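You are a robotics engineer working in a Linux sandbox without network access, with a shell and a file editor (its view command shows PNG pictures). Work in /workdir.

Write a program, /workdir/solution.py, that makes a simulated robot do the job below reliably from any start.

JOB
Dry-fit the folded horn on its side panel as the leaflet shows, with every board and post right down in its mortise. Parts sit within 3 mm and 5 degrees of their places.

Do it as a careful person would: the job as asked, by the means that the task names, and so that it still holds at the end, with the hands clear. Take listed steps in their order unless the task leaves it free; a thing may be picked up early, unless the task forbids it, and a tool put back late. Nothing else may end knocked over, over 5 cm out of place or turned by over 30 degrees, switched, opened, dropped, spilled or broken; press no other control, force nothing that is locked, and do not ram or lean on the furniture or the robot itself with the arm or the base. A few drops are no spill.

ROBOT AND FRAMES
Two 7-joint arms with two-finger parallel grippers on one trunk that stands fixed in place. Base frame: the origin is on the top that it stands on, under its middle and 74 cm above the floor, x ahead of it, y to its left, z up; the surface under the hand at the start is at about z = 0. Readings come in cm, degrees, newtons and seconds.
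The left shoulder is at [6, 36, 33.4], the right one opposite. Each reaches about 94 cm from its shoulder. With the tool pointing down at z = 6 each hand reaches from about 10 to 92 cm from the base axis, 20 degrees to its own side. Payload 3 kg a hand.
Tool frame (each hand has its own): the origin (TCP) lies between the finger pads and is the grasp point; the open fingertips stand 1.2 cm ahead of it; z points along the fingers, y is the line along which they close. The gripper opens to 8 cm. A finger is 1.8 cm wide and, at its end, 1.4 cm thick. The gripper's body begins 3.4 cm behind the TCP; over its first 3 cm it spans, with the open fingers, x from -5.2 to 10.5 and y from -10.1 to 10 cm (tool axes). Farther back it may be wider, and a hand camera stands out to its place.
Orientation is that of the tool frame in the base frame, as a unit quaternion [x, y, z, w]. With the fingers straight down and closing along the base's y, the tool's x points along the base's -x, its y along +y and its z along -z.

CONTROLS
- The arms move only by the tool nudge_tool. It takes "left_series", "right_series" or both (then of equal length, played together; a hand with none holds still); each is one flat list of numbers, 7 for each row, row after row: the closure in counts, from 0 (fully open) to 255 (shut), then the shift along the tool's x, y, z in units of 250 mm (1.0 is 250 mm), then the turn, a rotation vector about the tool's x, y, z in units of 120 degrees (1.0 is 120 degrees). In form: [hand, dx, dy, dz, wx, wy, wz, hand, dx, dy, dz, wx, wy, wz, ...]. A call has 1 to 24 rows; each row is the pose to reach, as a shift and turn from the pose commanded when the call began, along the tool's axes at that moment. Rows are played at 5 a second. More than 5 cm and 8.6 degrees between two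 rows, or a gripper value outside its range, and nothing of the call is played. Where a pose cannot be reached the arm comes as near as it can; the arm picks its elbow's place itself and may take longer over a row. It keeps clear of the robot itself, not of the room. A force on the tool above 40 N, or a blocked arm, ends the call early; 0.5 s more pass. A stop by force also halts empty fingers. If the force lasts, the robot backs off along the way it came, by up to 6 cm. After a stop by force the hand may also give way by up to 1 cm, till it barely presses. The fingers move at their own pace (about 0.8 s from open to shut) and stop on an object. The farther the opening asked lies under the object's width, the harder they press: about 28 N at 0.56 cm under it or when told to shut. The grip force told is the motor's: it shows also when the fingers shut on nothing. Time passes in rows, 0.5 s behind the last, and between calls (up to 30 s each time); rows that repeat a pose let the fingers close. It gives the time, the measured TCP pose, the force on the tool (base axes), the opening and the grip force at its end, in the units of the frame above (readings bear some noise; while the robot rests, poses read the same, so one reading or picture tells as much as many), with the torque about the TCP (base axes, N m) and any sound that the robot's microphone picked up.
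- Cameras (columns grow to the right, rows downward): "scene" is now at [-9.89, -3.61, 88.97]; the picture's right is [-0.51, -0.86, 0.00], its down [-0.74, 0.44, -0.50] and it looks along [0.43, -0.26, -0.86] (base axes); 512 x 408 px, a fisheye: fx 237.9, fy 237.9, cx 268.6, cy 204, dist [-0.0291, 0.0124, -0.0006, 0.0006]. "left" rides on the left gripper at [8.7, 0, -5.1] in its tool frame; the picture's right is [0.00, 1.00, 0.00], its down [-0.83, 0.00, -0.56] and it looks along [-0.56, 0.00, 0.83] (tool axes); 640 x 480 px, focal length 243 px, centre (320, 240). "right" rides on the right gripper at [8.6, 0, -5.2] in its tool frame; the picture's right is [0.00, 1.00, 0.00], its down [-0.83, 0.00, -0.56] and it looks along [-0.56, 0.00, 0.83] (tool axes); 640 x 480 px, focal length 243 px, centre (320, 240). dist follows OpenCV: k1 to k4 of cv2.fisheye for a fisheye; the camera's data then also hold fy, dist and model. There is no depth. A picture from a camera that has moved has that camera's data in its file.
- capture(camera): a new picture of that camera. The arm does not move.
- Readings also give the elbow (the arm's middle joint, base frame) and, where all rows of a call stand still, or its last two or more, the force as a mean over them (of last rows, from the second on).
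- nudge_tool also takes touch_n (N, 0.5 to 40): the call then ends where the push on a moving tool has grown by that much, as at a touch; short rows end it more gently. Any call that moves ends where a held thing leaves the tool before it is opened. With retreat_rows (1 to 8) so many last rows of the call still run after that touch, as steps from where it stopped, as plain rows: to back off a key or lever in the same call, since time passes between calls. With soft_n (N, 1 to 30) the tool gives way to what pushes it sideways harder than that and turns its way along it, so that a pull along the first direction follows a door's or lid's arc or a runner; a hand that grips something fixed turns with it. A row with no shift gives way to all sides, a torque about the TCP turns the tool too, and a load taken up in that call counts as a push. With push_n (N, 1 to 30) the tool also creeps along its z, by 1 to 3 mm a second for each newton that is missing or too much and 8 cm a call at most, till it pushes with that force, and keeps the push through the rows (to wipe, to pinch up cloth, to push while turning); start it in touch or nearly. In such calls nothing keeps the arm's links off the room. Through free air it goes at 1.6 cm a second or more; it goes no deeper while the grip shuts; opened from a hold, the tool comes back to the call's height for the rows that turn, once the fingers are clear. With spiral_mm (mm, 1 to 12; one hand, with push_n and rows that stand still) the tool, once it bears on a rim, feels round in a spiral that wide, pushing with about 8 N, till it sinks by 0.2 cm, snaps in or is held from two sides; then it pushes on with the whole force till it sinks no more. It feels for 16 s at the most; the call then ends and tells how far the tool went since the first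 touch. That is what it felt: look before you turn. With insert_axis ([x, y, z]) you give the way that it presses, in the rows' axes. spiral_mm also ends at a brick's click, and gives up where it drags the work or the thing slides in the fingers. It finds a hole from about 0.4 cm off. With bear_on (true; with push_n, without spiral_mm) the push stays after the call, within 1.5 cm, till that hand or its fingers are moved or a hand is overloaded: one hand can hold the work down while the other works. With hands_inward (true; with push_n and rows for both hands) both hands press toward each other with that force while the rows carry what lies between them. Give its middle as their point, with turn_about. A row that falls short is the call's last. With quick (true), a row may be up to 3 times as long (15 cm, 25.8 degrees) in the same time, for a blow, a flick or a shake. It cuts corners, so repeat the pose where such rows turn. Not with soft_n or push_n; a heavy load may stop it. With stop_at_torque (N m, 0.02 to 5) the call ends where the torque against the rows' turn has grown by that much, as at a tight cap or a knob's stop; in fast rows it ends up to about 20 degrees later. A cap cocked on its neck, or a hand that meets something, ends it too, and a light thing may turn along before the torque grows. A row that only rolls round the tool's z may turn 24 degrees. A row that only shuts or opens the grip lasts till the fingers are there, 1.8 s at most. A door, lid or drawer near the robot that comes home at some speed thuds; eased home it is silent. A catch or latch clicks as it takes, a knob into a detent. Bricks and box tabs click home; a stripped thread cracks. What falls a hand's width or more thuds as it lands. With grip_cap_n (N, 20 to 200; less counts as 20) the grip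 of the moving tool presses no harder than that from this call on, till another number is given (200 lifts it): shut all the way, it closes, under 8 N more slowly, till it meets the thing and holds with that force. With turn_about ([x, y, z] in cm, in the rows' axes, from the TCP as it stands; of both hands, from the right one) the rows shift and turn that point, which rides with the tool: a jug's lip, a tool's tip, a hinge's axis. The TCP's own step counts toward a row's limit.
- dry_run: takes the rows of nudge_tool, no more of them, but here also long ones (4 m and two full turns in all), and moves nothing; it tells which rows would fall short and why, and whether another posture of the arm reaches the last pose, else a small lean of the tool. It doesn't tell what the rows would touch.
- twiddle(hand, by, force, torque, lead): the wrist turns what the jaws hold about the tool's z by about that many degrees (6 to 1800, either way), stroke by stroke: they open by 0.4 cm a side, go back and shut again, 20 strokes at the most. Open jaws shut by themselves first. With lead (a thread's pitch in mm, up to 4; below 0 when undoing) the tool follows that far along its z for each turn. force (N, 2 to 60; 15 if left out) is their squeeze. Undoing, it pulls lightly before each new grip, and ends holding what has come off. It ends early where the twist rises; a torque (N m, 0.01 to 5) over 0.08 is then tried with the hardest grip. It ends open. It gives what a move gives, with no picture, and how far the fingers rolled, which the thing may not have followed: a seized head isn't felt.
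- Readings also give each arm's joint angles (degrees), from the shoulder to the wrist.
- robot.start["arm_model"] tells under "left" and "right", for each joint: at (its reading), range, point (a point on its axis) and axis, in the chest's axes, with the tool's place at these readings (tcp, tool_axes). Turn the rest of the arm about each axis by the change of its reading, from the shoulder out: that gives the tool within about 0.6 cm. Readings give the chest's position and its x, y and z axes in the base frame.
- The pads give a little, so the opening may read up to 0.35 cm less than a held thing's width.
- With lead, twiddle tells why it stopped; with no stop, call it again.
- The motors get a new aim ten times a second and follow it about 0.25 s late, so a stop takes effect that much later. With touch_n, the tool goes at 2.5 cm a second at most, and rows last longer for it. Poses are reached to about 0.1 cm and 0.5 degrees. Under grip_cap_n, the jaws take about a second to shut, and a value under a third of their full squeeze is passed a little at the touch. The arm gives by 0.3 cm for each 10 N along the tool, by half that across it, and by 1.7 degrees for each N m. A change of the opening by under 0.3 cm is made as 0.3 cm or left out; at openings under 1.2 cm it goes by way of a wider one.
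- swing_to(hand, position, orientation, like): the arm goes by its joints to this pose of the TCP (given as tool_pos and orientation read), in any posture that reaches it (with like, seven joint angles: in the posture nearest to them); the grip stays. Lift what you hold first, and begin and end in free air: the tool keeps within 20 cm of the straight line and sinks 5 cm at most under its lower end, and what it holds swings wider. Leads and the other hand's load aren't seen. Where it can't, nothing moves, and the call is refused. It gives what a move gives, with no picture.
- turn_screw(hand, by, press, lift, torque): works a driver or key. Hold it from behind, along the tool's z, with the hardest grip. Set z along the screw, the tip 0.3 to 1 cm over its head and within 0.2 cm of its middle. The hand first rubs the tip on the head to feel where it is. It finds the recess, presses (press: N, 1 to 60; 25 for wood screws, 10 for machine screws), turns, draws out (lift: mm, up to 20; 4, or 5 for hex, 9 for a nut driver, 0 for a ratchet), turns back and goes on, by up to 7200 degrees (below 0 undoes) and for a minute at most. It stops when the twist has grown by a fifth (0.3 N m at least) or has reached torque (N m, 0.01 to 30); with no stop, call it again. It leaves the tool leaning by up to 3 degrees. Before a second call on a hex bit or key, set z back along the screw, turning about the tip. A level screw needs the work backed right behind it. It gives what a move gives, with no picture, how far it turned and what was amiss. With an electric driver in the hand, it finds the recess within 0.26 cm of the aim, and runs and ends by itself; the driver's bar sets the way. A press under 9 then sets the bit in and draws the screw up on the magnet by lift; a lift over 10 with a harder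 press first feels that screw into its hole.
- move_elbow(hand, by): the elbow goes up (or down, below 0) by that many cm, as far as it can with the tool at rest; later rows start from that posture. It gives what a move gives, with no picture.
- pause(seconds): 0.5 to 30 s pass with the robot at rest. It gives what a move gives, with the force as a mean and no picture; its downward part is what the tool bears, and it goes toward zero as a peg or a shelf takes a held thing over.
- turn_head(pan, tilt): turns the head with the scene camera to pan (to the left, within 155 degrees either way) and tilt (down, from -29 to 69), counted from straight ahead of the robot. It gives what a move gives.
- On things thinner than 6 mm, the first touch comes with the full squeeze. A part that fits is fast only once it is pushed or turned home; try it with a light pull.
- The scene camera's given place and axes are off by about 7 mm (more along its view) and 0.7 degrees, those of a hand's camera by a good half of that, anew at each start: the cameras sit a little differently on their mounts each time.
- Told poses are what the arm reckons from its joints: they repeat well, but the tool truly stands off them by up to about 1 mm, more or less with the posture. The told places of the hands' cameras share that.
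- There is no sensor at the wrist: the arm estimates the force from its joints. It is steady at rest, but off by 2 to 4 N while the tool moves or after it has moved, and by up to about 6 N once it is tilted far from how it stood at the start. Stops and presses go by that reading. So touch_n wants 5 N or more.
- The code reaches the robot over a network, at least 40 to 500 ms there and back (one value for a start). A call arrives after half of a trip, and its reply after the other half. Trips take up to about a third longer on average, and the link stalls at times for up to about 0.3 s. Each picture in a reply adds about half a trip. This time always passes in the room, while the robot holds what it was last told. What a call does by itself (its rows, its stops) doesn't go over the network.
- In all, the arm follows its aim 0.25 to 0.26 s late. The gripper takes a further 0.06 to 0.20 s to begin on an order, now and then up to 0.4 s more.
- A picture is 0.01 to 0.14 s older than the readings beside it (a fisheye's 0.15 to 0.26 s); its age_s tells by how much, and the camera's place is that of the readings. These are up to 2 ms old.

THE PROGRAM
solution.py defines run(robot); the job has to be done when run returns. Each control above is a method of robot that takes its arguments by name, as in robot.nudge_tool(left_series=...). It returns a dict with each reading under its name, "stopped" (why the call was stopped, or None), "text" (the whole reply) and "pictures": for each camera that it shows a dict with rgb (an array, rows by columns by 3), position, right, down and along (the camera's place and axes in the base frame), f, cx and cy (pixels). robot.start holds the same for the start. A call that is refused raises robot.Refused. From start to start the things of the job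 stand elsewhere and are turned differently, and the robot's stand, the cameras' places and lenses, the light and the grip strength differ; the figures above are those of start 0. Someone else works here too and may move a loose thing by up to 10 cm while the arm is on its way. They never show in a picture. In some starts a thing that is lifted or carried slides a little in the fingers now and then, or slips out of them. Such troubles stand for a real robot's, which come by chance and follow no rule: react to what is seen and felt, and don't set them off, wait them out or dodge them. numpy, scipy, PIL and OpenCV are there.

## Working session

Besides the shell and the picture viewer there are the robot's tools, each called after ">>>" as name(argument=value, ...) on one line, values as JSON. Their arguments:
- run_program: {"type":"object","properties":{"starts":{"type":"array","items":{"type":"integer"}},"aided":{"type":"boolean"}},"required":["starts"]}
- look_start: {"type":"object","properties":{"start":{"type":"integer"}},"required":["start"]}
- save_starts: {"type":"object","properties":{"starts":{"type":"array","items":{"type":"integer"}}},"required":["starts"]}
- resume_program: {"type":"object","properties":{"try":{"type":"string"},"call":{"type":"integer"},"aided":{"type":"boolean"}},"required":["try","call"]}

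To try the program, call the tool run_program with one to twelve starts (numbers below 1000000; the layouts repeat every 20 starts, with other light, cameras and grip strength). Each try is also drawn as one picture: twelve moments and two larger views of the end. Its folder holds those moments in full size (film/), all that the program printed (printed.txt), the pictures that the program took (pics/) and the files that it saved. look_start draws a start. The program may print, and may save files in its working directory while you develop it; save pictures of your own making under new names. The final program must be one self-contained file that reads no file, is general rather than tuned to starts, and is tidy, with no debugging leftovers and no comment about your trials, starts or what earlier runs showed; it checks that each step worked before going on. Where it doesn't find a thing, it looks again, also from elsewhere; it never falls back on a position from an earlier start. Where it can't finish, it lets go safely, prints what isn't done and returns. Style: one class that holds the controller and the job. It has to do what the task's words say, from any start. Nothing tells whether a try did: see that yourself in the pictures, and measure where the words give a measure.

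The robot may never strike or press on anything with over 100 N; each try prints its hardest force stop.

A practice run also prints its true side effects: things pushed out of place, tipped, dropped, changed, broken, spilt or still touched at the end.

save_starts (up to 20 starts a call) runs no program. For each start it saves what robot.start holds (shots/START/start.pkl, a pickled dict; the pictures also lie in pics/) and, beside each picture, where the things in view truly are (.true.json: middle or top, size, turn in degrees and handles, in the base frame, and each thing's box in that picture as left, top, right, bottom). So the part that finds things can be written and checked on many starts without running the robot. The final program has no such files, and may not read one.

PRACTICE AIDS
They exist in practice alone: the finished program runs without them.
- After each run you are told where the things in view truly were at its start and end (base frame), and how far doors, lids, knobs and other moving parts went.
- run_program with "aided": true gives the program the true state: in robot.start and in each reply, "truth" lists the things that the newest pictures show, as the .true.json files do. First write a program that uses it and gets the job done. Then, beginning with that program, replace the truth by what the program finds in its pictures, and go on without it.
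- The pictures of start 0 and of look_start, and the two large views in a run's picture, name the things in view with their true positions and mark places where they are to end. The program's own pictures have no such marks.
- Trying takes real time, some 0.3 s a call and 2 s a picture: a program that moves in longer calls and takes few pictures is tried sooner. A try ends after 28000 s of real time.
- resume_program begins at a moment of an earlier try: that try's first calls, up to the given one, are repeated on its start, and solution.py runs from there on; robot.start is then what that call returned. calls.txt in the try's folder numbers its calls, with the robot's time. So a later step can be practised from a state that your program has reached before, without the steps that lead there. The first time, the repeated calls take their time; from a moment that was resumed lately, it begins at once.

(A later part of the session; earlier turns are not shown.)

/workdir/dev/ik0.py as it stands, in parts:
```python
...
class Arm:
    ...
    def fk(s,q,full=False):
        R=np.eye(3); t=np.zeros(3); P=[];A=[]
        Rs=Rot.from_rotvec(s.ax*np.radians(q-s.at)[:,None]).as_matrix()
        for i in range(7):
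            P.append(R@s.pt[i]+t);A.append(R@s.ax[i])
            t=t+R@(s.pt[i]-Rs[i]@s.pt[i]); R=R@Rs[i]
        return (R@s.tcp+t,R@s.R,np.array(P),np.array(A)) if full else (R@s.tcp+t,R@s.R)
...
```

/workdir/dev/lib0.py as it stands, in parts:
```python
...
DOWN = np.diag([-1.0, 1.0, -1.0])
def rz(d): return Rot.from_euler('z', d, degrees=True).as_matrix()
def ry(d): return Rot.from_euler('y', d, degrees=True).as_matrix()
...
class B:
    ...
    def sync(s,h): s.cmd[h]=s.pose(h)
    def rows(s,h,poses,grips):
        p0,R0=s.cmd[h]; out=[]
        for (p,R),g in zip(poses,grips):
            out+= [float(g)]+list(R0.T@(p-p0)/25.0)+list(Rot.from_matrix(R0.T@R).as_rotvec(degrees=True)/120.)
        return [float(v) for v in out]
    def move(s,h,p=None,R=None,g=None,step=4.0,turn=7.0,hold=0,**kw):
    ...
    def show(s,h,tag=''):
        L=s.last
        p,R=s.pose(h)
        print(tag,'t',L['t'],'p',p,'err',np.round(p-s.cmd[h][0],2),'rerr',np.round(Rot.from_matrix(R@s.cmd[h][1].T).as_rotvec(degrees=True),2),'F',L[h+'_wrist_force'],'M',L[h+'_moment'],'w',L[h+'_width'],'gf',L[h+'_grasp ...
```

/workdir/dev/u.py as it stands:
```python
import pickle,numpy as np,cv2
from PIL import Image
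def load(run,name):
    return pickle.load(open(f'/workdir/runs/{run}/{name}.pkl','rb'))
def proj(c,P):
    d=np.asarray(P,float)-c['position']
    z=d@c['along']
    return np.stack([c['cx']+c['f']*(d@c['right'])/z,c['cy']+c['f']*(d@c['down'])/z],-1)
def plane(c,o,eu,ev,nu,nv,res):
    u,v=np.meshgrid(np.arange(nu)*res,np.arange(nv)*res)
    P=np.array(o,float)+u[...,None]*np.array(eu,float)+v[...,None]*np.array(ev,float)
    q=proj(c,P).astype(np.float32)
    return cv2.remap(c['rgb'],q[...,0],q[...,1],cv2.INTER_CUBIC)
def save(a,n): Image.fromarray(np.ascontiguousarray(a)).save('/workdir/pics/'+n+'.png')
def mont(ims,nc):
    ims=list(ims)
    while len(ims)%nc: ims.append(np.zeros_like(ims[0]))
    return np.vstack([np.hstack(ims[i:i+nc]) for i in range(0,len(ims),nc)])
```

View /workdir/pics/a.png

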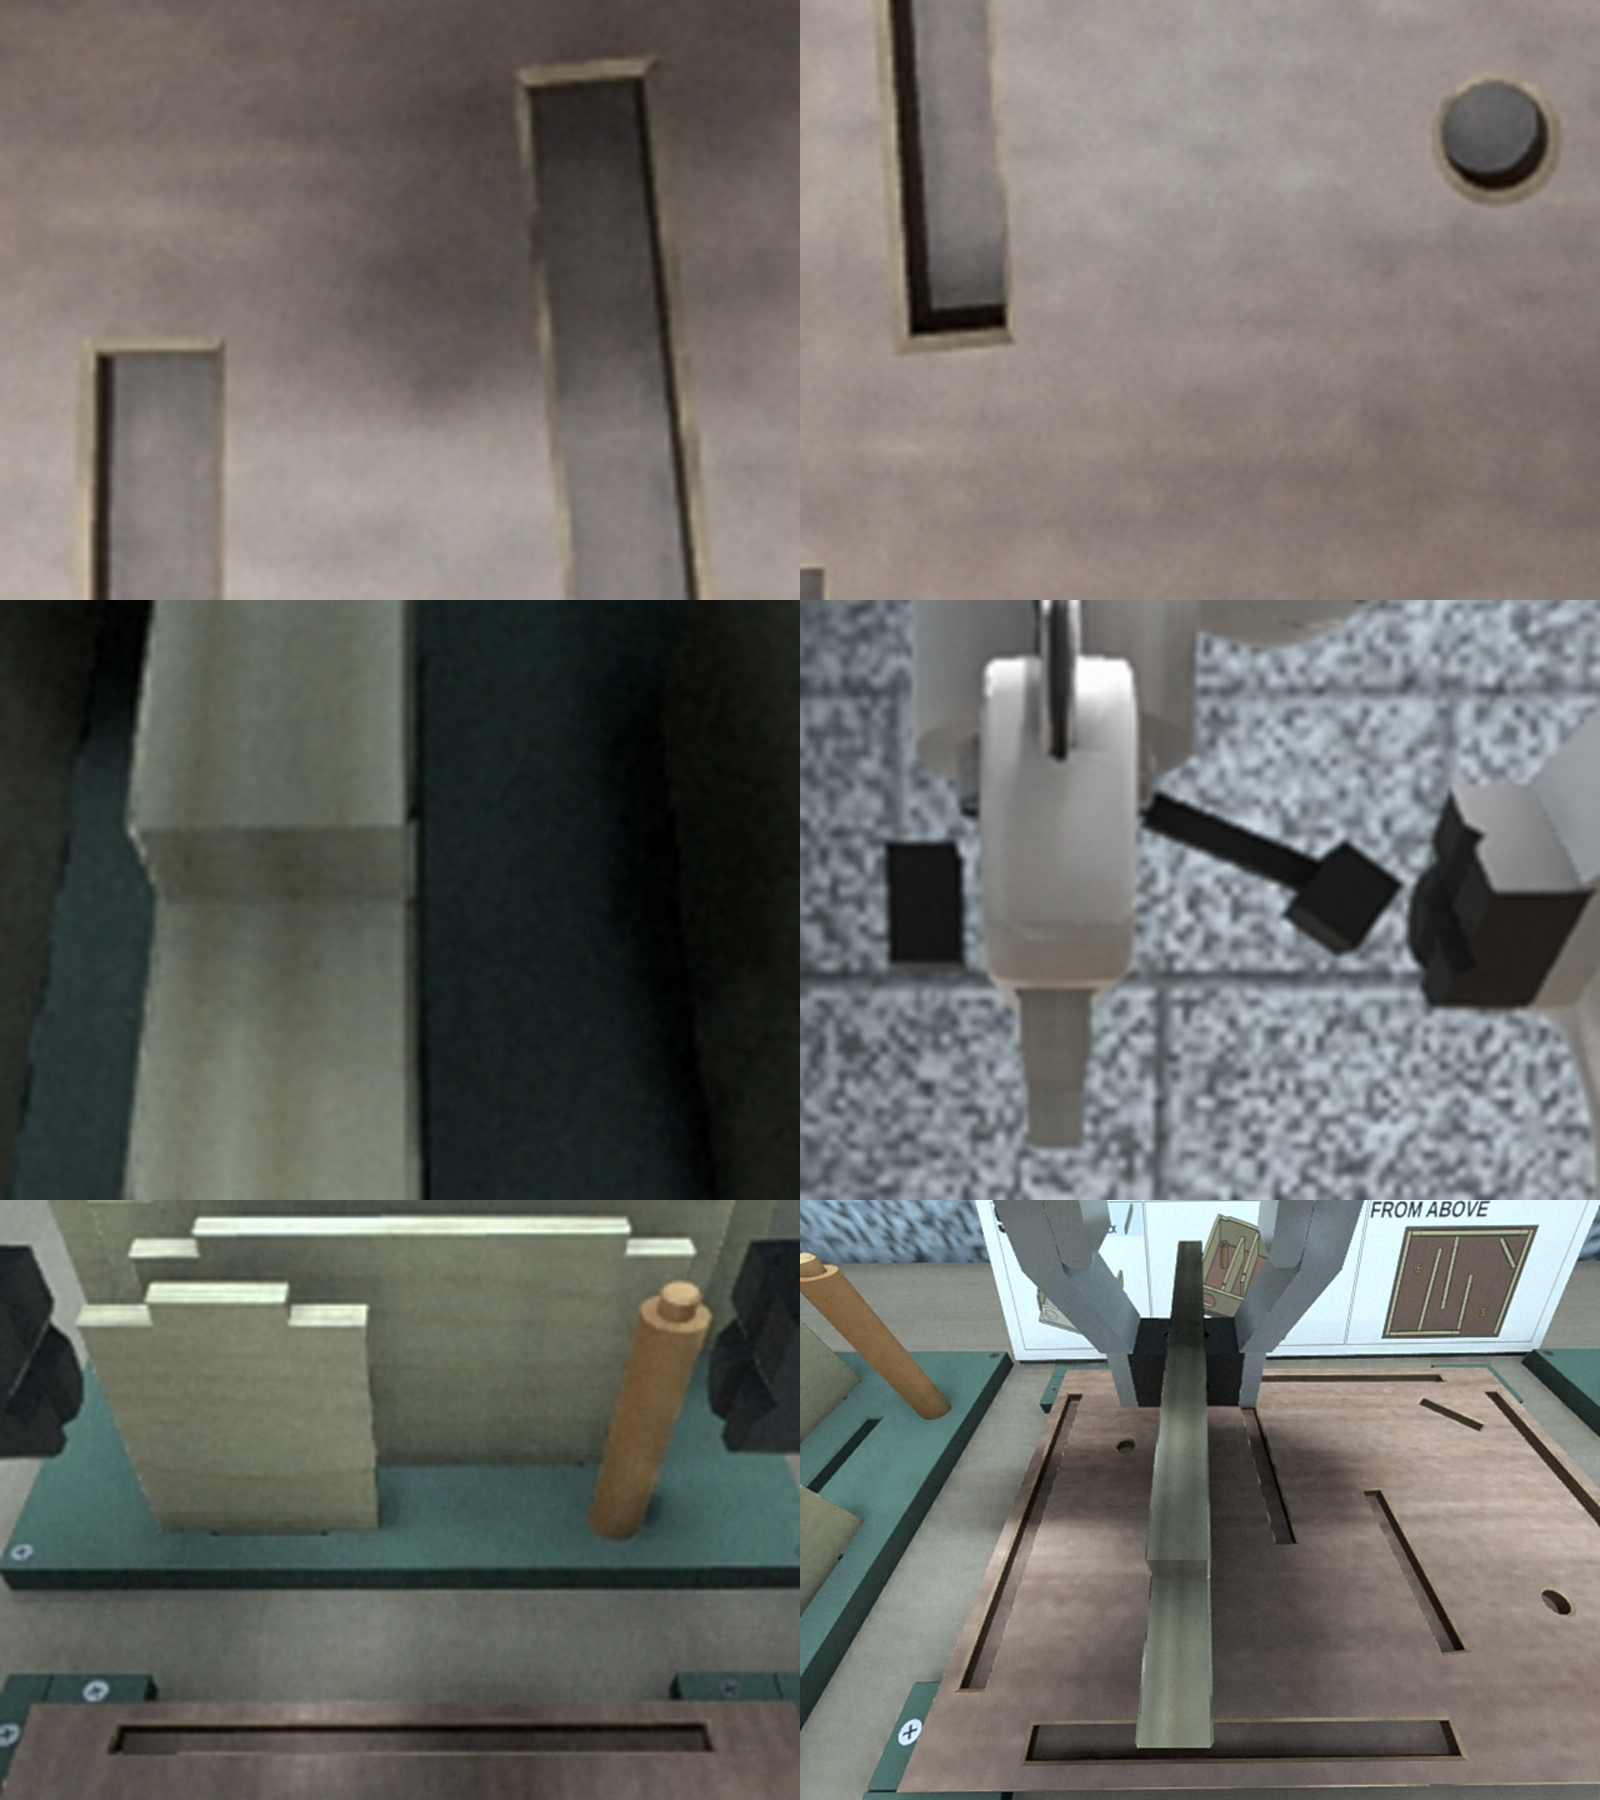

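```bash
cd /workdir/dev; cat > ba1.py <<'EOF'
from u import *
from scipy.spatial.transform import Rotation as Rot
from scipy.optimize import least_squares
from scipy.ndimage import map_coordinates, gaussian_filter
from scipy.sparse import lil_matrix
np.set_printoptions(suppress=True,linewidth=170,precision=3)
views=[load('003_start0',f'v{k:02d}')['pictures']['right'] for k in (0,7,8,9,10,11,12,13,15,4,5,6)]+[load('004_start0',f'v{k:02d}')['pictures']['right'] for k in range(1,12)]
G=[gaussian_filter(v['rgb'].astype(float).mean(2),0.6) for v in views]
M0=np.array([[9.85,0,90,22.65],[-1.15,6,0,12.45],[2.26,2.18,5,10.05],[-3.52,-3.52,5,7.55],[6.35,-10.3,45,3.65],[-9.85,4.3,90,14.05],[0,13.85,0,16.65],[0,-13.85,0,16.65]])
H0=np.array([[3.46,9.92],[-5.44,-8.9]])
NV=len(views)
def unpack(x):
    return dict(cam=x[:7],pan=x[7:11],M=x[11:43].reshape(8,4),H=x[43:47].reshape(2,2),w=x[47],cd=x[48],dep=x[49],r=x[50],V=x[51:].reshape(NV,6))
x=np.r_[-0.296,0.492,1.148,0.0027,0.0044,0.0057,0, 39.07,-22.04,1.45,0, M0.ravel(),H0.ravel(),0.95,0.12,0.65,0.5,np.zeros(NV*6)]
# samples: (kind, idx, side, t, level)
S=[]
for i,m in enumerate(M0):
    n=int(m[3]/0.4)
    for lev in (0,1):
        for sg in (-1,1):
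            for t in np.linspace(-.5+.5/m[3],.5-.5/m[3],n): S.append((0,i,sg,t,lev))
            for t in (-.2,-.07,.07,.2): S.append((1,i,sg,t,lev))
for i in range(2):
    for lev in (0,1):
        for t in np.arange(16)*np.pi/8: S.append((2,i,1,t,lev))
for sg in (-1,1):
    for t in np.linspace(-.36,.36,50): S.append((3,0,sg,t,0)); S.append((4,0,sg,t,0))
S=np.array(S); kind=S[:,0].astype(int); idx=S[:,1].astype(int); sg=S[:,2]; tt=S[:,3]; lev=S[:,4]
def model(u):
    m=u['M'][idx]; a=np.radians(m[:,2]); e=np.c_[np.cos(a),np.sin(a)]; n=np.c_[-e[:,1],e[:,0]]
    P=np.zeros((len(S),2)); N=np.zeros((len(S),2))
    k=kind==0; P[k]=(m[:,:2]+e*(tt*m[:,3])[:,None]+n*(sg*u['w']/2)[:,None])[k]; N[k]=(-n*sg[:,None])[k]
    k=kind==1; P[k]=(m[:,:2]+e*(sg*m[:,3]/2)[:,None]+n*tt[:,None])[k]; N[k]=(-e*sg[:,None])[k]
    k=kind==2; d=np.c_[np.cos(tt),np.sin(tt)]; P[k]=u['H'][idx[k]]+d[k]*u['r']; N[k]=-d[k]
    k=kind==3; P[k]=np.c_[sg*11,tt*30][k]; N[k]=np.c_[sg,0*sg][k]
    k=kind==4; P[k]=np.c_[tt*22,sg*15][k]; N[k]=np.c_[0*sg,sg][k]
    z=np.where(kind>2,0,np.where(lev==0,-u['cd'],-u['dep']))
    R=Rot.from_euler('z',u['pan'][3]).as_matrix()
    return np.c_[P,z]@R.T+u['pan'][:3],np.c_[N,0*z]@R.T
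def cam(k,u):
    v=views[k]; c=u['cam']; R=np.stack([v['right'],v['down'],v['along']],1)
    return v['position']+R@c[:3]+u['V'][k,:3],Rot.from_rotvec(u['V'][k,3:]).as_matrix()@R@Rot.from_rotvec(c[3:6]).as_matrix(),v['f']*(1+c[6])
def pr(c,P):
    d=(P-c[0])@c[1]; return np.array([320,240])+c[2]*d[...,:2]/d[...,2:]
def measure(x,rad):
    u=unpack(x); P,N=model(u); obs=[]
    for k in range(NV):
        c=cam(k,u); q=pr(c,P); T=np.cross(N,[0,0,1]); t=pr(c,P+0.01*T)-q; t/=np.linalg.norm(t,axis=1)[:,None]; n=np.c_[-t[:,1],t[:,0]]
        n*=np.sign(((pr(c,P+0.01*N)-q)*n).sum(1))[:,None]
        V=c[0]-P; fr=(V*N).sum(1)/V[:,2]
        band=np.abs(((pr(c,P+[0,0,-0.5])-q)*n).sum(1))
        ok=(q[:,0]>8)&(q[:,0]<631)&(q[:,1]>8)&(q[:,1]<471)&((P-c[0])@c[1][:,2]>1)
        ok&=np.where(kind>2,fr<-0.05,(fr>0)&(band>2.5)&((lev==0)|(fr<1.0)))
        ok&=~((q[:,1]>300)&(np.abs(q[:,0]-320)>90))
        i=np.where(ok)[0]; s=np.arange(-rad-1,rad+1.01,0.25)
        pts=q[i,None,None]+n[i,None,None]*s[None,:,None,None]+t[i,None,None]*np.array([-1,0,1.])[None,None,:,None]
        prof=map_coordinates(G[k],[pts[...,1],pts[...,0]],order=1).mean(2)
        g=(prof[:,4:]-prof[:,:-4])*np.where(lev[i]==0,-1,1)[:,None]; s=s[2:-2]
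        g=gaussian_filter(g,(0,1.0))
        j=np.clip(g.argmax(1),1,len(s)-2); r=np.arange(len(i)); a,b,cc=g[r,j-1],g[r,j],g[r,j+1]
        off=s[j]+0.25*0.5*(a-cc)/np.minimum(a-2*b+cc,-1e-9)
        good=(b>5)&(b>=a)&(b>=cc)
        obs.append((i[good],(q[i]+n[i]*off[:,None])[good],n[i][good]))
    return obs
def res(x,obs,free,sv):
    u=unpack(x); P,N=model(u)
    r=[((pr(cam(k,u),P[i])-q)*n).sum(1) for k,(i,q,n) in enumerate(obs)]
    return np.concatenate(r+[(u['V']/np.array([sv]*3+[sv*0.02]*3)).ravel()*1.0,[u['cam'][6]*free]])
for rad,sv in ((5,0.003),(3,0.01),(2,0.03),(1.5,0.03)):
    obs=measure(x,rad)
    r=least_squares(res,x,args=(obs,1,sv),loss='soft_l1',f_scale=0.3,x_scale='jac',max_nfev=12); x=r.x; u=unpack(x)
    print(rad,len(r.fun),np.median(np.abs(r.fun)))
for k,v in u.items():
    if k=='V': v=np.c_[v[:,:3],np.degrees(v[:,3:])]
    print(k,v if k!='cam' else np.r_[v[:3],np.degrees(v[3:6]),v[6]*100])
rr=r.fun; ii=np.concatenate([o[0] for o in obs]); rr=rr[:len(ii)]
for kk in range(5):
    for l in (0,1):
        m=(kind[ii]==kk)&(lev[ii]==l)
        if m.any(): print(kk,l,m.sum(),np.median(rr[m]).round(3),np.median(np.abs(rr[m])).round(3))
qq=np.concatenate([o[1] for o in obs])-[320,240]; nn=np.concatenate([o[2] for o in obs]); rad=np.linalg.norm(qq,axis=1); cr=(qq*nn).sum(1)/rad
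for a in range(0,400,50):
    m=(rad>a)&(rad<a+50)&(np.abs(cr)>.7)
    if m.any(): print(a,m.sum(),np.median(rr[m]/cr[m]).round(3))
np.save('ba1.npy',x)
EOF
time python3 ba1.py
```

```text
5 6135 0.2822115525686324
3 6156 0.12564213440666328
2 6181 0.11616923596832682
1.5 6253 0.11715573981468794
cam [-0.279  0.41   1.125 -0.019  0.123  0.279 -0.007]
pan [ 39.077 -21.992   1.464  -0.   ]
M [[  9.851  -0.003  89.974  22.651]
 [ -1.114   5.951  -0.023  12.458]
 [  2.262   2.098   5.009  10.058]
 [ -3.515  -3.575   4.99    7.565]
 [  6.106 -10.097  44.899   3.663]
 [ -9.844   4.322  89.988  14.042]
 [  0.005  13.846  -0.008  16.667]
 [  0.006 -13.844  -0.012  16.66 ]]
H [[ 3.503  9.905]
 [-5.505 -8.998]]
w 0.9271208712151119
cd 0.07192096722984483
dep 0.5796153598161082
r 0.49266734166220616
V [[ 0.025  0.013  0.001  0.006 -0.011  0.01 ]
 [ 0.008 -0.002 -0.    -0.001 -0.005  0.003]
 [ 0.004 -0.003  0.015 -0.001  0.001 -0.002]
 [ 0.021  0.022  0.005  0.008 -0.007 -0.013]
 [ 0.006 -0.006  0.005 -0.011 -0.     0.009]
 [-0.023  0.005 -0.001  0.01   0.002  0.002]
 [-0.007  0.015  0.001  0.006  0.002  0.006]
 [-0.014  0.017 -0.013  0.002  0.009 -0.001]
 [-0.01   0.03  -0.006  0.004  0.004  0.001]
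 [-0.    -0.011 -0.    -0.004 -0.001  0.006]
 [-0.028 -0.021 -0.006 -0.002  0.004 -0.005]
 [-0.002 -0.007  0.007 -0.008  0.001  0.003]
 [-0.009 -0.007  0.002 -0.009  0.     0.003]
 [-0.006 -0.008 -0.019 -0.005  0.002 -0.006]
 [ 0.005 -0.032  0.021 -0.007 -0.001 -0.003]
 [-0.006  0.002  0.018 -0.001  0.007  0.005]
 [-0.016  0.004 -0.004 -0.002  0.002 -0.001]
 [ 0.001 -0.014 -0.009 -0.015  0.004 -0.006]
 [ 0.016  0.003 -0.002  0.008 -0.002  0.004]
 [ 0.019  0.002 -0.007  0.    -0.011  0.003]
 [-0.003 -0.011  0.005 -0.003  0.003 -0.013]
 [ 0.007  0.033 -0.021  0.003 -0.005 -0.007]
 [ 0.035 -0.001  0.007 -0.008 -0.006  0.005]]
0 0 1989 -0.041 0.102
0 1 1634 0.041 0.105
1 0 249 -0.057 0.106
1 1 179 0.108 0.176
2 0 71 -0.054 0.084
2 1 67 0.039 0.122
3 0 1139 -0.034 0.152
4 0 786 0.006 0.136
0 63 -0.081
50 610 0.014
100 958 -0.027
150 957 0.009
200 765 0.014
250 399 0.018
300 81 0.001
350 20 -0.02
real	0m15.210s
user	0m23.015s
sys	0m0.356s
```

```bash
cd /workdir/dev; cat > wall.py <<'EOF'
from u import *
from scipy.spatial.transform import Rotation as Rot
np.set_printoptions(suppress=True,precision=1,linewidth=150)
def cam(v):
    R=np.stack([v['right'],v['down'],v['along']],1)
    p=v['position']+R@[-0.279,0.41,1.125]; R=R@Rot.from_rotvec([-0.019,0.123,0.279],degrees=True).as_matrix()
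    K=np.array([[v['f'],0,320],[0,v['f'],240],[0,0,1]]); return K@np.c_[R.T,-R.T@p]
L=lambda k,r='003_start0': load(r,f'v{k:02d}')['pictures']['right']
sift=cv2.SIFT_create()
for a,b in ((3,4),(2,3),(3,11),(4,5),(1,2)):
    A,B=L(a),L(b); ka,da=sift.detectAndCompute(A['rgb'],None); kb,db=sift.detectAndCompute(B['rgb'],None)
    m=[x for x,y in cv2.BFMatcher().knnMatch(da,db,k=2) if x.distance<.7*y.distance]
    qa=np.array([ka[x.queryIdx].pt for x in m]); qb=np.array([kb[x.trainIdx].pt for x in m])
    X=cv2.triangulatePoints(cam(A),cam(B),qa.T,qb.T); X=X/X[3]
    e=cam(A)@X; e=np.linalg.norm((e[:2]/e[2]).T-qa,axis=1); X=X[:3].T[(e<.7)&(np.linalg.norm(qa-qb,axis=1)>3)]
    w=X[X[:,1]<-62]; print(a,b,'right',len(w),np.median(w[:,1]) if len(w) else '', w[:4].tolist().__repr__()[:0])
    l=X[(X[:,0]>52)&(X[:,0]<75)&(X[:,2]>1)&(abs(X[:,1]+22)<20)]
    if len(l)>10: print(' leaflet x = a z + b',np.polyfit(l[:,2],l[:,0],1).round(3).tolist(),l[:,2].max())
    w=X[X[:,0]>78]; print(' back',len(w),np.median(w[:,0]) if len(w) else '')
EOF
python3 wall.py; cd ..; cat > dev/exp4.py <<'EOF'
def run(robot):
    b=B(robot); h='right'
    b.move('left',[40,45,34],DOWN)
    b.move(h,[40,-36,30],DOWN)
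    def dry(h,poses,tag):
        try:
            r=robot.dry_run(**{h+'_series':b.rows(h,poses,[0]*len(poses))})
            print(tag,{k:v for k,v in r.items() if k not in('text',)} if tag=='first' else '',r['text'])
        except robot.Refused as e: print(tag,'refused',e)
    dry(h,[(np.array([40,-36,20.]),DOWN)],'first')
    for d in (30,28,26,24,22):
        for t in (0,20):
            R=ry(t)@DOWN
            dry(h,[(np.array([6+d,-36,20.]),R),(np.array([6+d,-36,8.3]),R)],f'd{d} t{t}')
    for d in (32,30,28,26,24):
        r=b.move(h,[6+d,-36,22],DOWN,hold=1); b.show(h,f'real {d}'); print(r['right_elbow'],[l for l in r['text'].split('\n') if not l.startswith(('left','right_','chest','head','t:'))]); b.sync(h)
    r=b.move(h,[45,-36,25],DOWN,hold=1); b.show(h,'back'); print(r['right_elbow']); b.sync(h)
    for yaw in (-45,-90,-110,0,90,150,175):
        r=b.move(h,[29,-10,25],rz(yaw)@DOWN,hold=1); b.show(h,f'yaw {yaw}'); print(r['right_elbow'],[l for l in r['text'].split('\n') if not l.startswith(('left','right_','chest','head','t:'))]); b.sync(h)
    b.move(h,[29,-10,25],rz(90)@DOWN)
    b.move(h,[40,-40,30],DOWN); b.sync(h)
    h='left'
    b.move(h,[40,10,30],DOWN)
    for y in (-30,-36,-40,-44):
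        dry(h,[(np.array([24,-10,20.]),DOWN),(np.array([24,y,20.]),DOWN),(np.array([24,y,8.3]),DOWN)],f'left {y}')
EOF
cat dev/lib0.py dev/exp4.py > solution.py
```

```text
3 4 right 76 -68.29457843386271 
 leaflet x = a z + b [0.613, 52.865] 18.442946950517346
 back 0 
2 3 right 44 -67.04390202585775 
 leaflet x = a z + b [0.541, 53.427] 25.122364402575712
 back 0 
3 11 right 77 -69.61274512019745 
 leaflet x = a z + b [0.599, 52.869] 20.042340203334614
 back 0 
4 5 right 19 -66.9061551765471 
 leaflet x = a z + b [0.588, 53.036] 18.698918929665833
 back 18 304.80969193224917
1 2 right 6 -112.72989859938986 
 leaflet x = a z + b [0.56, 53.295] 25.555375344559707
 back 7 310.630450146005
```

>>> run_program(starts=[0])

```text
start 0: the program ran to its end; ended at 40 s after 33 calls; force stops 0; side effects: none; picture: runs/006_start0/film.png
truly, at the start (base frame, cm): spine board middle [39.0, 11.4, 5.0], turned 0.0 degrees; long divider middle [39.0, 4.2, 5.0], turned 0.0 degrees; medium divider middle [39.0, -48.2, 5.0], turned 0.0 degrees; short divider middle [34.0, -44.6, 5.0], turned 0.0 degrees; deflector board middle [34.0, 0.6, 5.0], turned 0.0 degrees; baffle board middle [39.0, -51.8, 5.0], turned 0.0 degrees; end board middle [39.0, 7.8, 5.0], turned 0.0 degrees; end board middle [39.0, -55.4, 5.0], turned 0.0 degrees; beech brace post middle [46.0, 0.6, 5.0], turned 90.0 degrees; beech brace post middle [46.0, -44.6, 5.0], turned 90.0 degrees; leaflet middle [62.9, -22.7, 13.3], turned -89.0 degrees; ceramic resistor middle [47.5, 26.0, 1.5], turned -90.0 degrees; mortised side panel middle [39.0, -22.0, 0.8], turned -90.0 degrees; ceramic resistor middle [41.8, 26.0, 1.5], turned -90.0 degrees; terminal plug middle [36.1, 26.0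, 1.7], turned -90.0 degrees; red capacitor middle [47.6, 34.0, 2.5], turned -90.0 degrees
truly, at the end (base frame, cm): spine board middle [39.0, 11.4, 5.0], turned 0.0 degrees; long divider middle [39.0, 4.2, 5.0], turned 0.0 degrees; medium divider middle [39.0, -48.2, 5.0], turned 0.0 degrees; short divider middle [34.0, -44.6, 5.0], turned 0.0 degrees; deflector board middle [34.0, 0.6, 5.0], turned 0.0 degrees; baffle board middle [39.0, -51.8, 5.0], turned 0.0 degrees; end board middle [39.0, 7.8, 5.0], turned 0.0 degrees; end board middle [39.0, -55.4, 5.0], turned 0.0 degrees; beech brace post middle [46.0, 0.6, 5.0], turned 90.0 degrees; beech brace post middle [46.0, -44.6, 5.0], turned 90.0 degrees; terminal plug middle [36.1, 26.0, 1.7], turned -90.0 degrees; ceramic resistor middle [41.8, 26.0, 1.5], turned -90.0 degrees; ceramic resistor middle [47.5, 26.0, 1.5], turned -90.0 degrees; terminal plug middle [30.4, 26.0, 1.7], turned -90.0 degrees; mortised side panel middle [39.0, -22.0, 0.8], turned -90.0 degrees; leaflet middle [62.9, -22.7, 13.3], turned -89.0 degrees
-0.1, 0.15, 0.05] w 8.01 gf 0.1 J [-26.0, -81.3, 67.6, 154.1, 65.9, 91.6, 87.9]
[-18.3, -15.61, 41.31] ["right joints allow a turn about the tool's z of: [30.0, -360.0]"]
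yaw -110 t 18.6 p [ 29.02 -10.    24.97] err [ 0.02  0.   -0.03] rerr [0.09 0.07 0.05] F [0.1, 1.8, 0.9] M [-0.14, 0.01, 0.13] w 8.01 gf 0.1 J [-27.2, -84.1, 67.8, 154.1, 67.5, 94.2, 106.7]
[-18.19, -15.02, 39.79] ["right joints allow a turn about the tool's z of: [10.0, -360.0]"]
yaw 0 t 22.6 p [29.01 -9.97 25.02] err [0.01 0.03 0.02] rerr [0.11 0.11 0.34] F [1.9, -0.6, 0.1] M [0.16, 0.23, 0.07] w 8.01 gf 0.1 J [-19.2, -67.2, 65.1, 155.5, 58.5, 79.0, 3.1]
[-17.82, -19.81, 48.91] ["right joints allow a turn about the tool's z of: [120.0, -300.0]"]
yaw 90 t 25.9 p [ 29.01 -10.03  25.04] err [ 0.01 -0.03  0.04] rerr [ 0.    0.   -0.32] F [0.6, 0.6, 1.2] M [-0.04, 0.05, 0.1] w 8.01 gf 0.0 J [-8.9, -51.8, 58.1, 157.3, 47.1, 65.8, -77.5]
[-14.79, -25.71, 56.42] ["right joints allow a turn about the tool's z of: [210.0, -210.0]"]
yaw 150 t 28.5 p [ 28.99 -10.01  24.97] err [-0.01 -0.01 -0.03] rerr [ 0.22 -0.06 -0.02] F [0.3, 1.1, 1.4] M [0.03, 0.0, 0.1] w 8.01 gf 0.0 J [0.8, -42.8, 49.7, 158.7, 37.6, 58.3, -130.3]
[-11.61, -29.89, 60.2] ["right joints allow a turn about the tool's z of: [270.0, -150.0]"]
yaw 175 t 30.1 p [ 28.98 -10.01  24.97] err [-0.02 -0.01 -0.03] rerr [-0.24 -0.22 -0.04] F [0.7, 0.9, 1.8] M [-0.03, 0.12, 0.05] w 8.01 gf 0.1 J [5.1, -39.9, 45.7, 159.1, 33.2, 56.0, -151.8]
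[-10.29, -31.49, 61.4] ["right joints allow a turn about the tool's z of: [290.0, -130.0]"]
left -30  left hand would fall short: row 2, 3 (row 2: the arm would meet the other arm; short by 2.6 cm and 0.0 degrees; no clear posture reaches the last pose from here; it does with the tool turned by [-11.0, 11.0, 0.0] degrees about the base axes)
left -36  left hand would fall short: row 2, 3 (row 2: the arm would meet the other arm; short by 8.5 cm and 0.0 degrees; no clear posture reaches the last pose from here; it does with the tool turned by [-21.0, 21.0, 0.0] degrees about the base axes)
left -40  left hand would fall short: row 2, 3 (row 2: the arm would meet the other arm; short by 12.6 cm and 0.0 degrees; no clear posture reaches the last pose from here; it does with the tool turned by [-21.0, 21.0, 0.0] degrees about the base axes)
left -44  left hand would fall short: row 2, 3 (row 2: the arm would meet the other arm; short by 16.5 cm and 0.0 degrees; no clear posture reaches the last pose from here)
```

```bash
cd /workdir; head -32 runs/006_start0/printed.txt | cut -c1-330
```

```text
first {'stopped': None, 'every row is in reach': '', 'pictures': {}} every row is in reach
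d30 t0  every row is in reach
d30 t20  every row is in reach
d28 t0  every row is in reach
d28 t20  every row is in reach
d26 t0  right hand would fall short: row 2 (row 2: the arm would meet the robot's body; short by 11.7 cm and 0.0 degrees; another posture of the arm reaches the last pose)
d26 t20  every row is in reach
d24 t0  right hand would fall short: row 1, 2 (row 1: the arm would meet the robot's body; short by 2.2 cm and 0.0 degrees; another posture of the arm reaches the last pose)
d24 t20  every row is in reach
d22 t0  right hand would fall short: row 1, 2 (row 1: the arm would meet the robot's body; short by 3.0 cm and 0.0 degrees; another posture of the arm reaches the last pose)
d22 t20  every row is in reach
real 32 t 6.6 p [ 37.99 -36.02  21.95] err [-0.01 -0.02 -0.05] rerr [0. 0. 0.] F [1.8, -1.0, 3.7] M [0.19, 0.23, 0.2] w 8.01 gf 0.0 J [0.1, -31.2, -0.1, 167.5, -0.1, 43.7, 0.0]
[-3.3, -35.99, 64.68] ["right joints allow a turn about the tool's z of: [160.0, -250.0]"]
real 30 t 7.5 p [ 36.03 -35.97  21.98] err [ 0.03  0.03 -0.02] rerr [ 0.   -0.11  0.11] F [1.1, -0.1, 1.7] M [0.14, -0.03, -0.01] w 8.01 gf 0.1 J [0.1, -36.0, -0.1, 170.7, -0.1, 45.2, 0.1]
[-5.89, -36.0, 63.81] ["right joints allow a turn about the tool's z of: [160.0, -250.0]"]
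real 28 t 8.5 p [ 34.02 -36.07  22.03] err [ 0.02 -0.07  0.03] rerr [ 0.   -0.11 -0.  ] F [2.3, 0.8, 0.0] M [0.0, 0.28, 0.05] w 8.01 gf 0.1 J [0.0, -41.5, -0.2, 173.9, -0.2, 47.5, 0.0]
[-8.71, -36.02, 62.5] ["right joints allow a turn about the tool's z of: [150.0, -250.0]"]
real 26 t 10.3 p [ 31.99 -35.95  22.04] err [-0.01  0.05  0.04] rerr [ 0.   -0.11  0.  ] F [0.8, 1.2, -0.5] M [-0.08, 0.06, 0.02] w 8.01 gf 0.0 J [-38.4, -61.4, 48.3, 173.8, 46.0, 65.6, -33.3]
[-9.9, -15.6, 53.29] ["right joints allow a turn about the tool's z of: [50.0, -170.0]"]
real 24 t 11.1 p [ 31.27 -36.03  22.03] err [ 1.27 -0.03  0.03] rerr [ 0.   -0.11  0.11] F [2.2, 0.4, -0.3] M [0.0, 0.21, 0.14] w 8.01 gf 0.1 J [-44.1, -70.4, 54.6, 173.8, 53.1, 74.0, -39.0]
[-9.51, -11.6, 48.51] ["right hand out of reach, approached as far as the arm can: row 1 (row 1: the arm would meet the robot's body; short by 1.2 cm and 0.0 degrees)", "right joints allow a turn about the tool's z of: [0.0, -170.0]"]
back t 12.7 p [ 45.   -35.98  24.91] err [ 0.    0.02 -0.09] rerr [-0.11  0.46 -0.46] F [0.3, -0.2, -0.6] M [0.09, -0.04, 0.15] w 8.01 gf 0.1 J [-68.9, -50.9, 67.0, 149.5, 50.5, 67.3, -37.9]
[5.0, -12.3, 55.79]
yaw -45 t 15.1 p [ 28.8  -10.08  25.01] err [-0.2  -0.08  0.01] rerr [ 0.32 -0.13  0.33] F [1.1, 0.6, -0.6] M [-0.14, 0.07, 0.05] w 8.01 gf 0.0 J [-24.0, -78.8, 67.1, 155.0, 64.9, 89.0, 43.5]
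[-18.6, -16.69, 42.69] ["right joints allow a turn about the tool's z of: [60.0, -350.0]"]
yaw -90 t 17.2 p [ 29.05 -10.01  25.  ] err [ 0.05 -0.01  0.  ] rerr [-0.32 -0.   -0.16] F [2.1, 1.2, 0.4] M [-0.1, 0.15, 0.05] w 8.01 gf 0.1 J [-26.0, -81.3, 67.6, 154.1, 65.9, 91.6, 87.9]
[-18.3, -15.61, 41.31] ["right joints allow a turn about the tool's z of: [30.0, -360.0]"]
yaw -110 t 18.6 p [ 29.02 -10.    24.97] err [ 0.02  0.   -0.03] rerr [0.09 0.07 0.05] F [0.1, 1.8, 0.9] M [-0.14, 0.01, 0.13] w 8.01 gf 0.1 J [-27.2, -84.1, 67.8, 154.1, 67.5, 94.2, 106.7]
[-18.19, -15.02, 39.79] ["right joints allow a turn about the tool's z of: [10.0, -360.0]"]
yaw 0 t 22.6 p [29.01 -9.97 25.02] err [0.01 0.03 0.02] rerr [0.11 0.11 0.34] F [1.9, -0.6, 0.1] M [0.16, 0.23, 0.07] w 8.01 gf 0.1 J [-19.2, -67.2, 65.1, 155.5, 58.5, 79.0, 3.1]
[-17.82, -19.81, 48.91] ["right joints allow a turn about the tool's z of: [120.0, -300.0]"]
yaw 90 t 25.9 p [ 29.01 -10.03  25.04] err [ 0.01 -0.03  0.04] rerr [ 0.    0.   -0.32] F [0.6, 0.6, 1.2] M [-0.04, 0.05, 0.1] w 8.01 gf 0.0 J [-8.9, -51.8, 58.1, 157.3, 47.1, 65.8, -77.5]
```

```bash
cd /workdir/dev; cat > plan0.py <<'EOF'
from ik0 import *
import itertools
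def ik6(a,h,p,R):
    sg=1 if h=='right' else -1
    sh=a.pt[0]; az=np.degrees(np.arctan2(p[1]-sh[1],p[0]-sh[0])); yaw=np.degrees(np.arctan2(-R[0,1],R[1,1]))
    j7=(sg*(az-yaw)+225)%360-225
    q=np.array([sg*az,0,0,140,0,40,j7]); fr=[0,1,3,4,5,6]
    for it in range(30):
        x,Q,P,Ax=a.fk(q,True)
        e=np.r_[p-x,Rot.from_matrix(R@Q.T).as_rotvec()*30]
        if np.linalg.norm(e)<.02: return q
        J=np.c_[np.cross(Ax,x-P),Ax*30].T[:,fr]
        d=np.degrees(np.linalg.solve(J.T@J+0.5*np.eye(6),J.T@e)); q[fr]+=d*min(1,20/np.abs(d).max())
    return None
def ok(h,p,R,j4=171):
    q=ik6(A[h],h,p,R)
    return q is not None and 40<q[3]<j4 and q[5]>8 and -203<q[6]<113 and abs(q[4])<100
parts={'spine':(26.6,(0,33.4),[(9.85,0,90)]),'long':(16.4,(0,26.2),[(-1.11,5.95,0)]),'med':(14,(0,-26.2),[(2.26,2.1,5)]),'short':(11.5,(-5,-22.6),[(-3.52,-3.57,5)]),'defl':(7.6,(-5,22.6),[(6.1,-10.1,45)]),
'postL':(0,(7,22.6),[(3.5,9.9,0),(-5.5,-9,0)]),'postR':(0,(7,-22.6),[(3.5,9.9,0),(-5.5,-9,0)]),'baffle':(18,(0,-29.8),[(-9.85,4.32,-90)]),'endL':(20.6,(0,29.8),[(0,13.85,0),(0,-13.85,0)]),'endR':(20.6,(0,-33.4),[(0,13.85,0),(0,-13.85,0)])}
def feas(h,c,yaw,s,t):
    R=rz(yaw)@ry(t)@DOWN; e=rz(yaw)@[-1,0,0]
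    return all(ok(h,np.r_[c,z]+s*e,R) for z in (8.3,19.3))
if __name__=='__main__':
  for P in itertools.product((29,34,39),(-27,-22,-17,-12,-7)):
    P=np.array(P,float); out=[]
    for n,(L,pk,pls) in parts.items():
      for pl in pls:
        res=[]
        for h in ('right','left'):
            ss=[0] if not L else [s for s in (0,2,-2,3,-3,4,-4,5) if abs(s)<=L/2-1.6]
            c=sorted((t/5+abs(s)*.7+(side==180)*.3+(flip!=0)*.5,t,s,side,flip) for t in (0,10,15,20,25) for s in ss for side in (0,180) for flip in ((0,) if n=='baffle' else (0,180)))
            for _,t,s,side,flip in c:
                if feas(h,P+pk,side,s,t) and feas(h,P+pl[:2],pl[2]+side+flip,s,t):
                    res.append(f'{h[0].upper()}'+(f't{t}' if t else '')+(f's{s}' if s else '')+('b' if side else '')+('f' if flip else '')); break
        out.append(n+':'+('/'.join(res) or 'NONE'))
    print(P,' '.join(out),flush=True)
EOF
time python3 plan0.py
```

```text
[ 29. -27.] spine:R/Lb long:Rt15/L med:Rs-4 short:Rt25s-2 defl:Rt10/Lb postL:R/L postL:L postR:R postR:NONE baffle:NONE endL:R/L endL:Rt25/Ls2 endR:R endR:Rt25
[ 29. -22.] spine:R/Lb long:Rt10/L med:Rt20 short:Rt25s-3 defl:Rt10/L postL:R/L postL:L postR:Rt10 postR:NONE baffle:NONE endL:R/L endL:Rt25/L endR:Rs-2 endR:Rt25
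[ 29. -17.] spine:R/Ls2b long:R/L med:Rt10s-4/Lt25s-4b short:Rt25s-4/L defl:Rs-2/L postL:R/L postL:L postR:Rt10/Lt15b postR:Lt15b baffle:NONE endL:R/L endL:Rt25/L endR:Rt15 endR:Rt25
[ 29. -12.] spine:R/Lt15f long:R/L med:Rt25/L short:L defl:R/Ls-2 postL:R/L postL:L postR:Rt10/L postR:L baffle:Ls5 endL:R/Lt10 endL:Rt20/Lt10 endR:Rt20 endR:Rt20
[29. -7.] spine:R/Lt20f long:R/Lt10 med:Rt25/L short:Rt25s-4/L defl:R/Lt15 postL:R/L postL:Rt20/L postR:Rt10/L postR:Rt20/L baffle:L endL:R/Lt15 endL:Rt15/Lt15 endR:Rt25/L endR:Rt25/L
[ 34. -27.] spine:R/Lb long:Rs-2/L med:R short:Rt20 defl:R/Lt10 postL:R/L postL:Rt25/L postR:R postR:Rt25 baffle:NONE endL:R/L endL:Rt10/Lt20b endR:R endR:Rt10
[ 34. -22.] spine:R/Lb long:R/L med:Rs-2 short:Rt20 defl:R/L postL:R/L postL:Rt25/L postR:R postR:Rt25 baffle:NONE endL:R/L endL:Rt10/L endR:R endR:Rt10
[ 34. -17.] spine:R/Lb long:R/L med:Rt10 short:Rt25/L defl:R/L postL:R/L postL:Rt20/L postR:R postR:Rt20 baffle:NONE endL:R/L endL:Rt10/L endR:R endR:Rt10
[ 34. -12.] spine:R/Lb long:R/L med:Rt10/L short:Rt25/L defl:R/L postL:R/L postL:Rt15/L postR:R/L postR:Rt15/L baffle:NONE endL:R/L endL:Rs-2/L endR:Rs-2 endR:Rs-2
[34. -7.] spine:R/Ls2b long:R/L med:Rt10/L short:Rt25/L defl:R/Ls-2 postL:R/L postL:Rt10/L postR:R/L postR:Rt10/L baffle:Rs4b/L endL:R/Ls-2 endL:R/Ls-2 endR:Rt10/Lt15b endR:Rt10/Lt15b
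[ 39. -27.] spine:R/Lb long:R/L med:R short:Rs-2 defl:R postL:R/L postL:Rt15/L postR:R postR:Rt15 baffle:NONE endL:R/L endL:R/Lt25s-3b endR:R endR:R
[ 39. -22.] spine:R/Lb long:R/L med:R short:Rt10 defl:R/L postL:R/L postL:Rt10/L postR:R postR:Rt10 baffle:NONE endL:R/L endL:R/L endR:R endR:R
[ 39. -17.] spine:R/Lb long:R/L med:R short:Rt10/Ls2 defl:R/L postL:R/L postL:Rt10/L postR:R postR:Rt10 baffle:Rb endL:R/L endL:R/L endR:R endR:R
[ 39. -12.] spine:R/Lb long:R/L med:R/Lt10b short:Rt10/L defl:R/L postL:R/L postL:Rt10/L postR:R/Lt10b postR:Rt10/Lt10b baffle:Rb endL:R/L endL:R/L endR:R endR:R
[39. -7.] spine:R/Lb long:R/L med:R/L short:Rt10/L defl:R/L postL:R/L postL:R/L postR:R/L postR:R/L baffle:Rb/L endL:R/L endL:R/L endR:R/Lt15s-4b endR:R/Lt15s-4b
real	0m47.669s
user	0m47.218s
sys	0m0.089s
```

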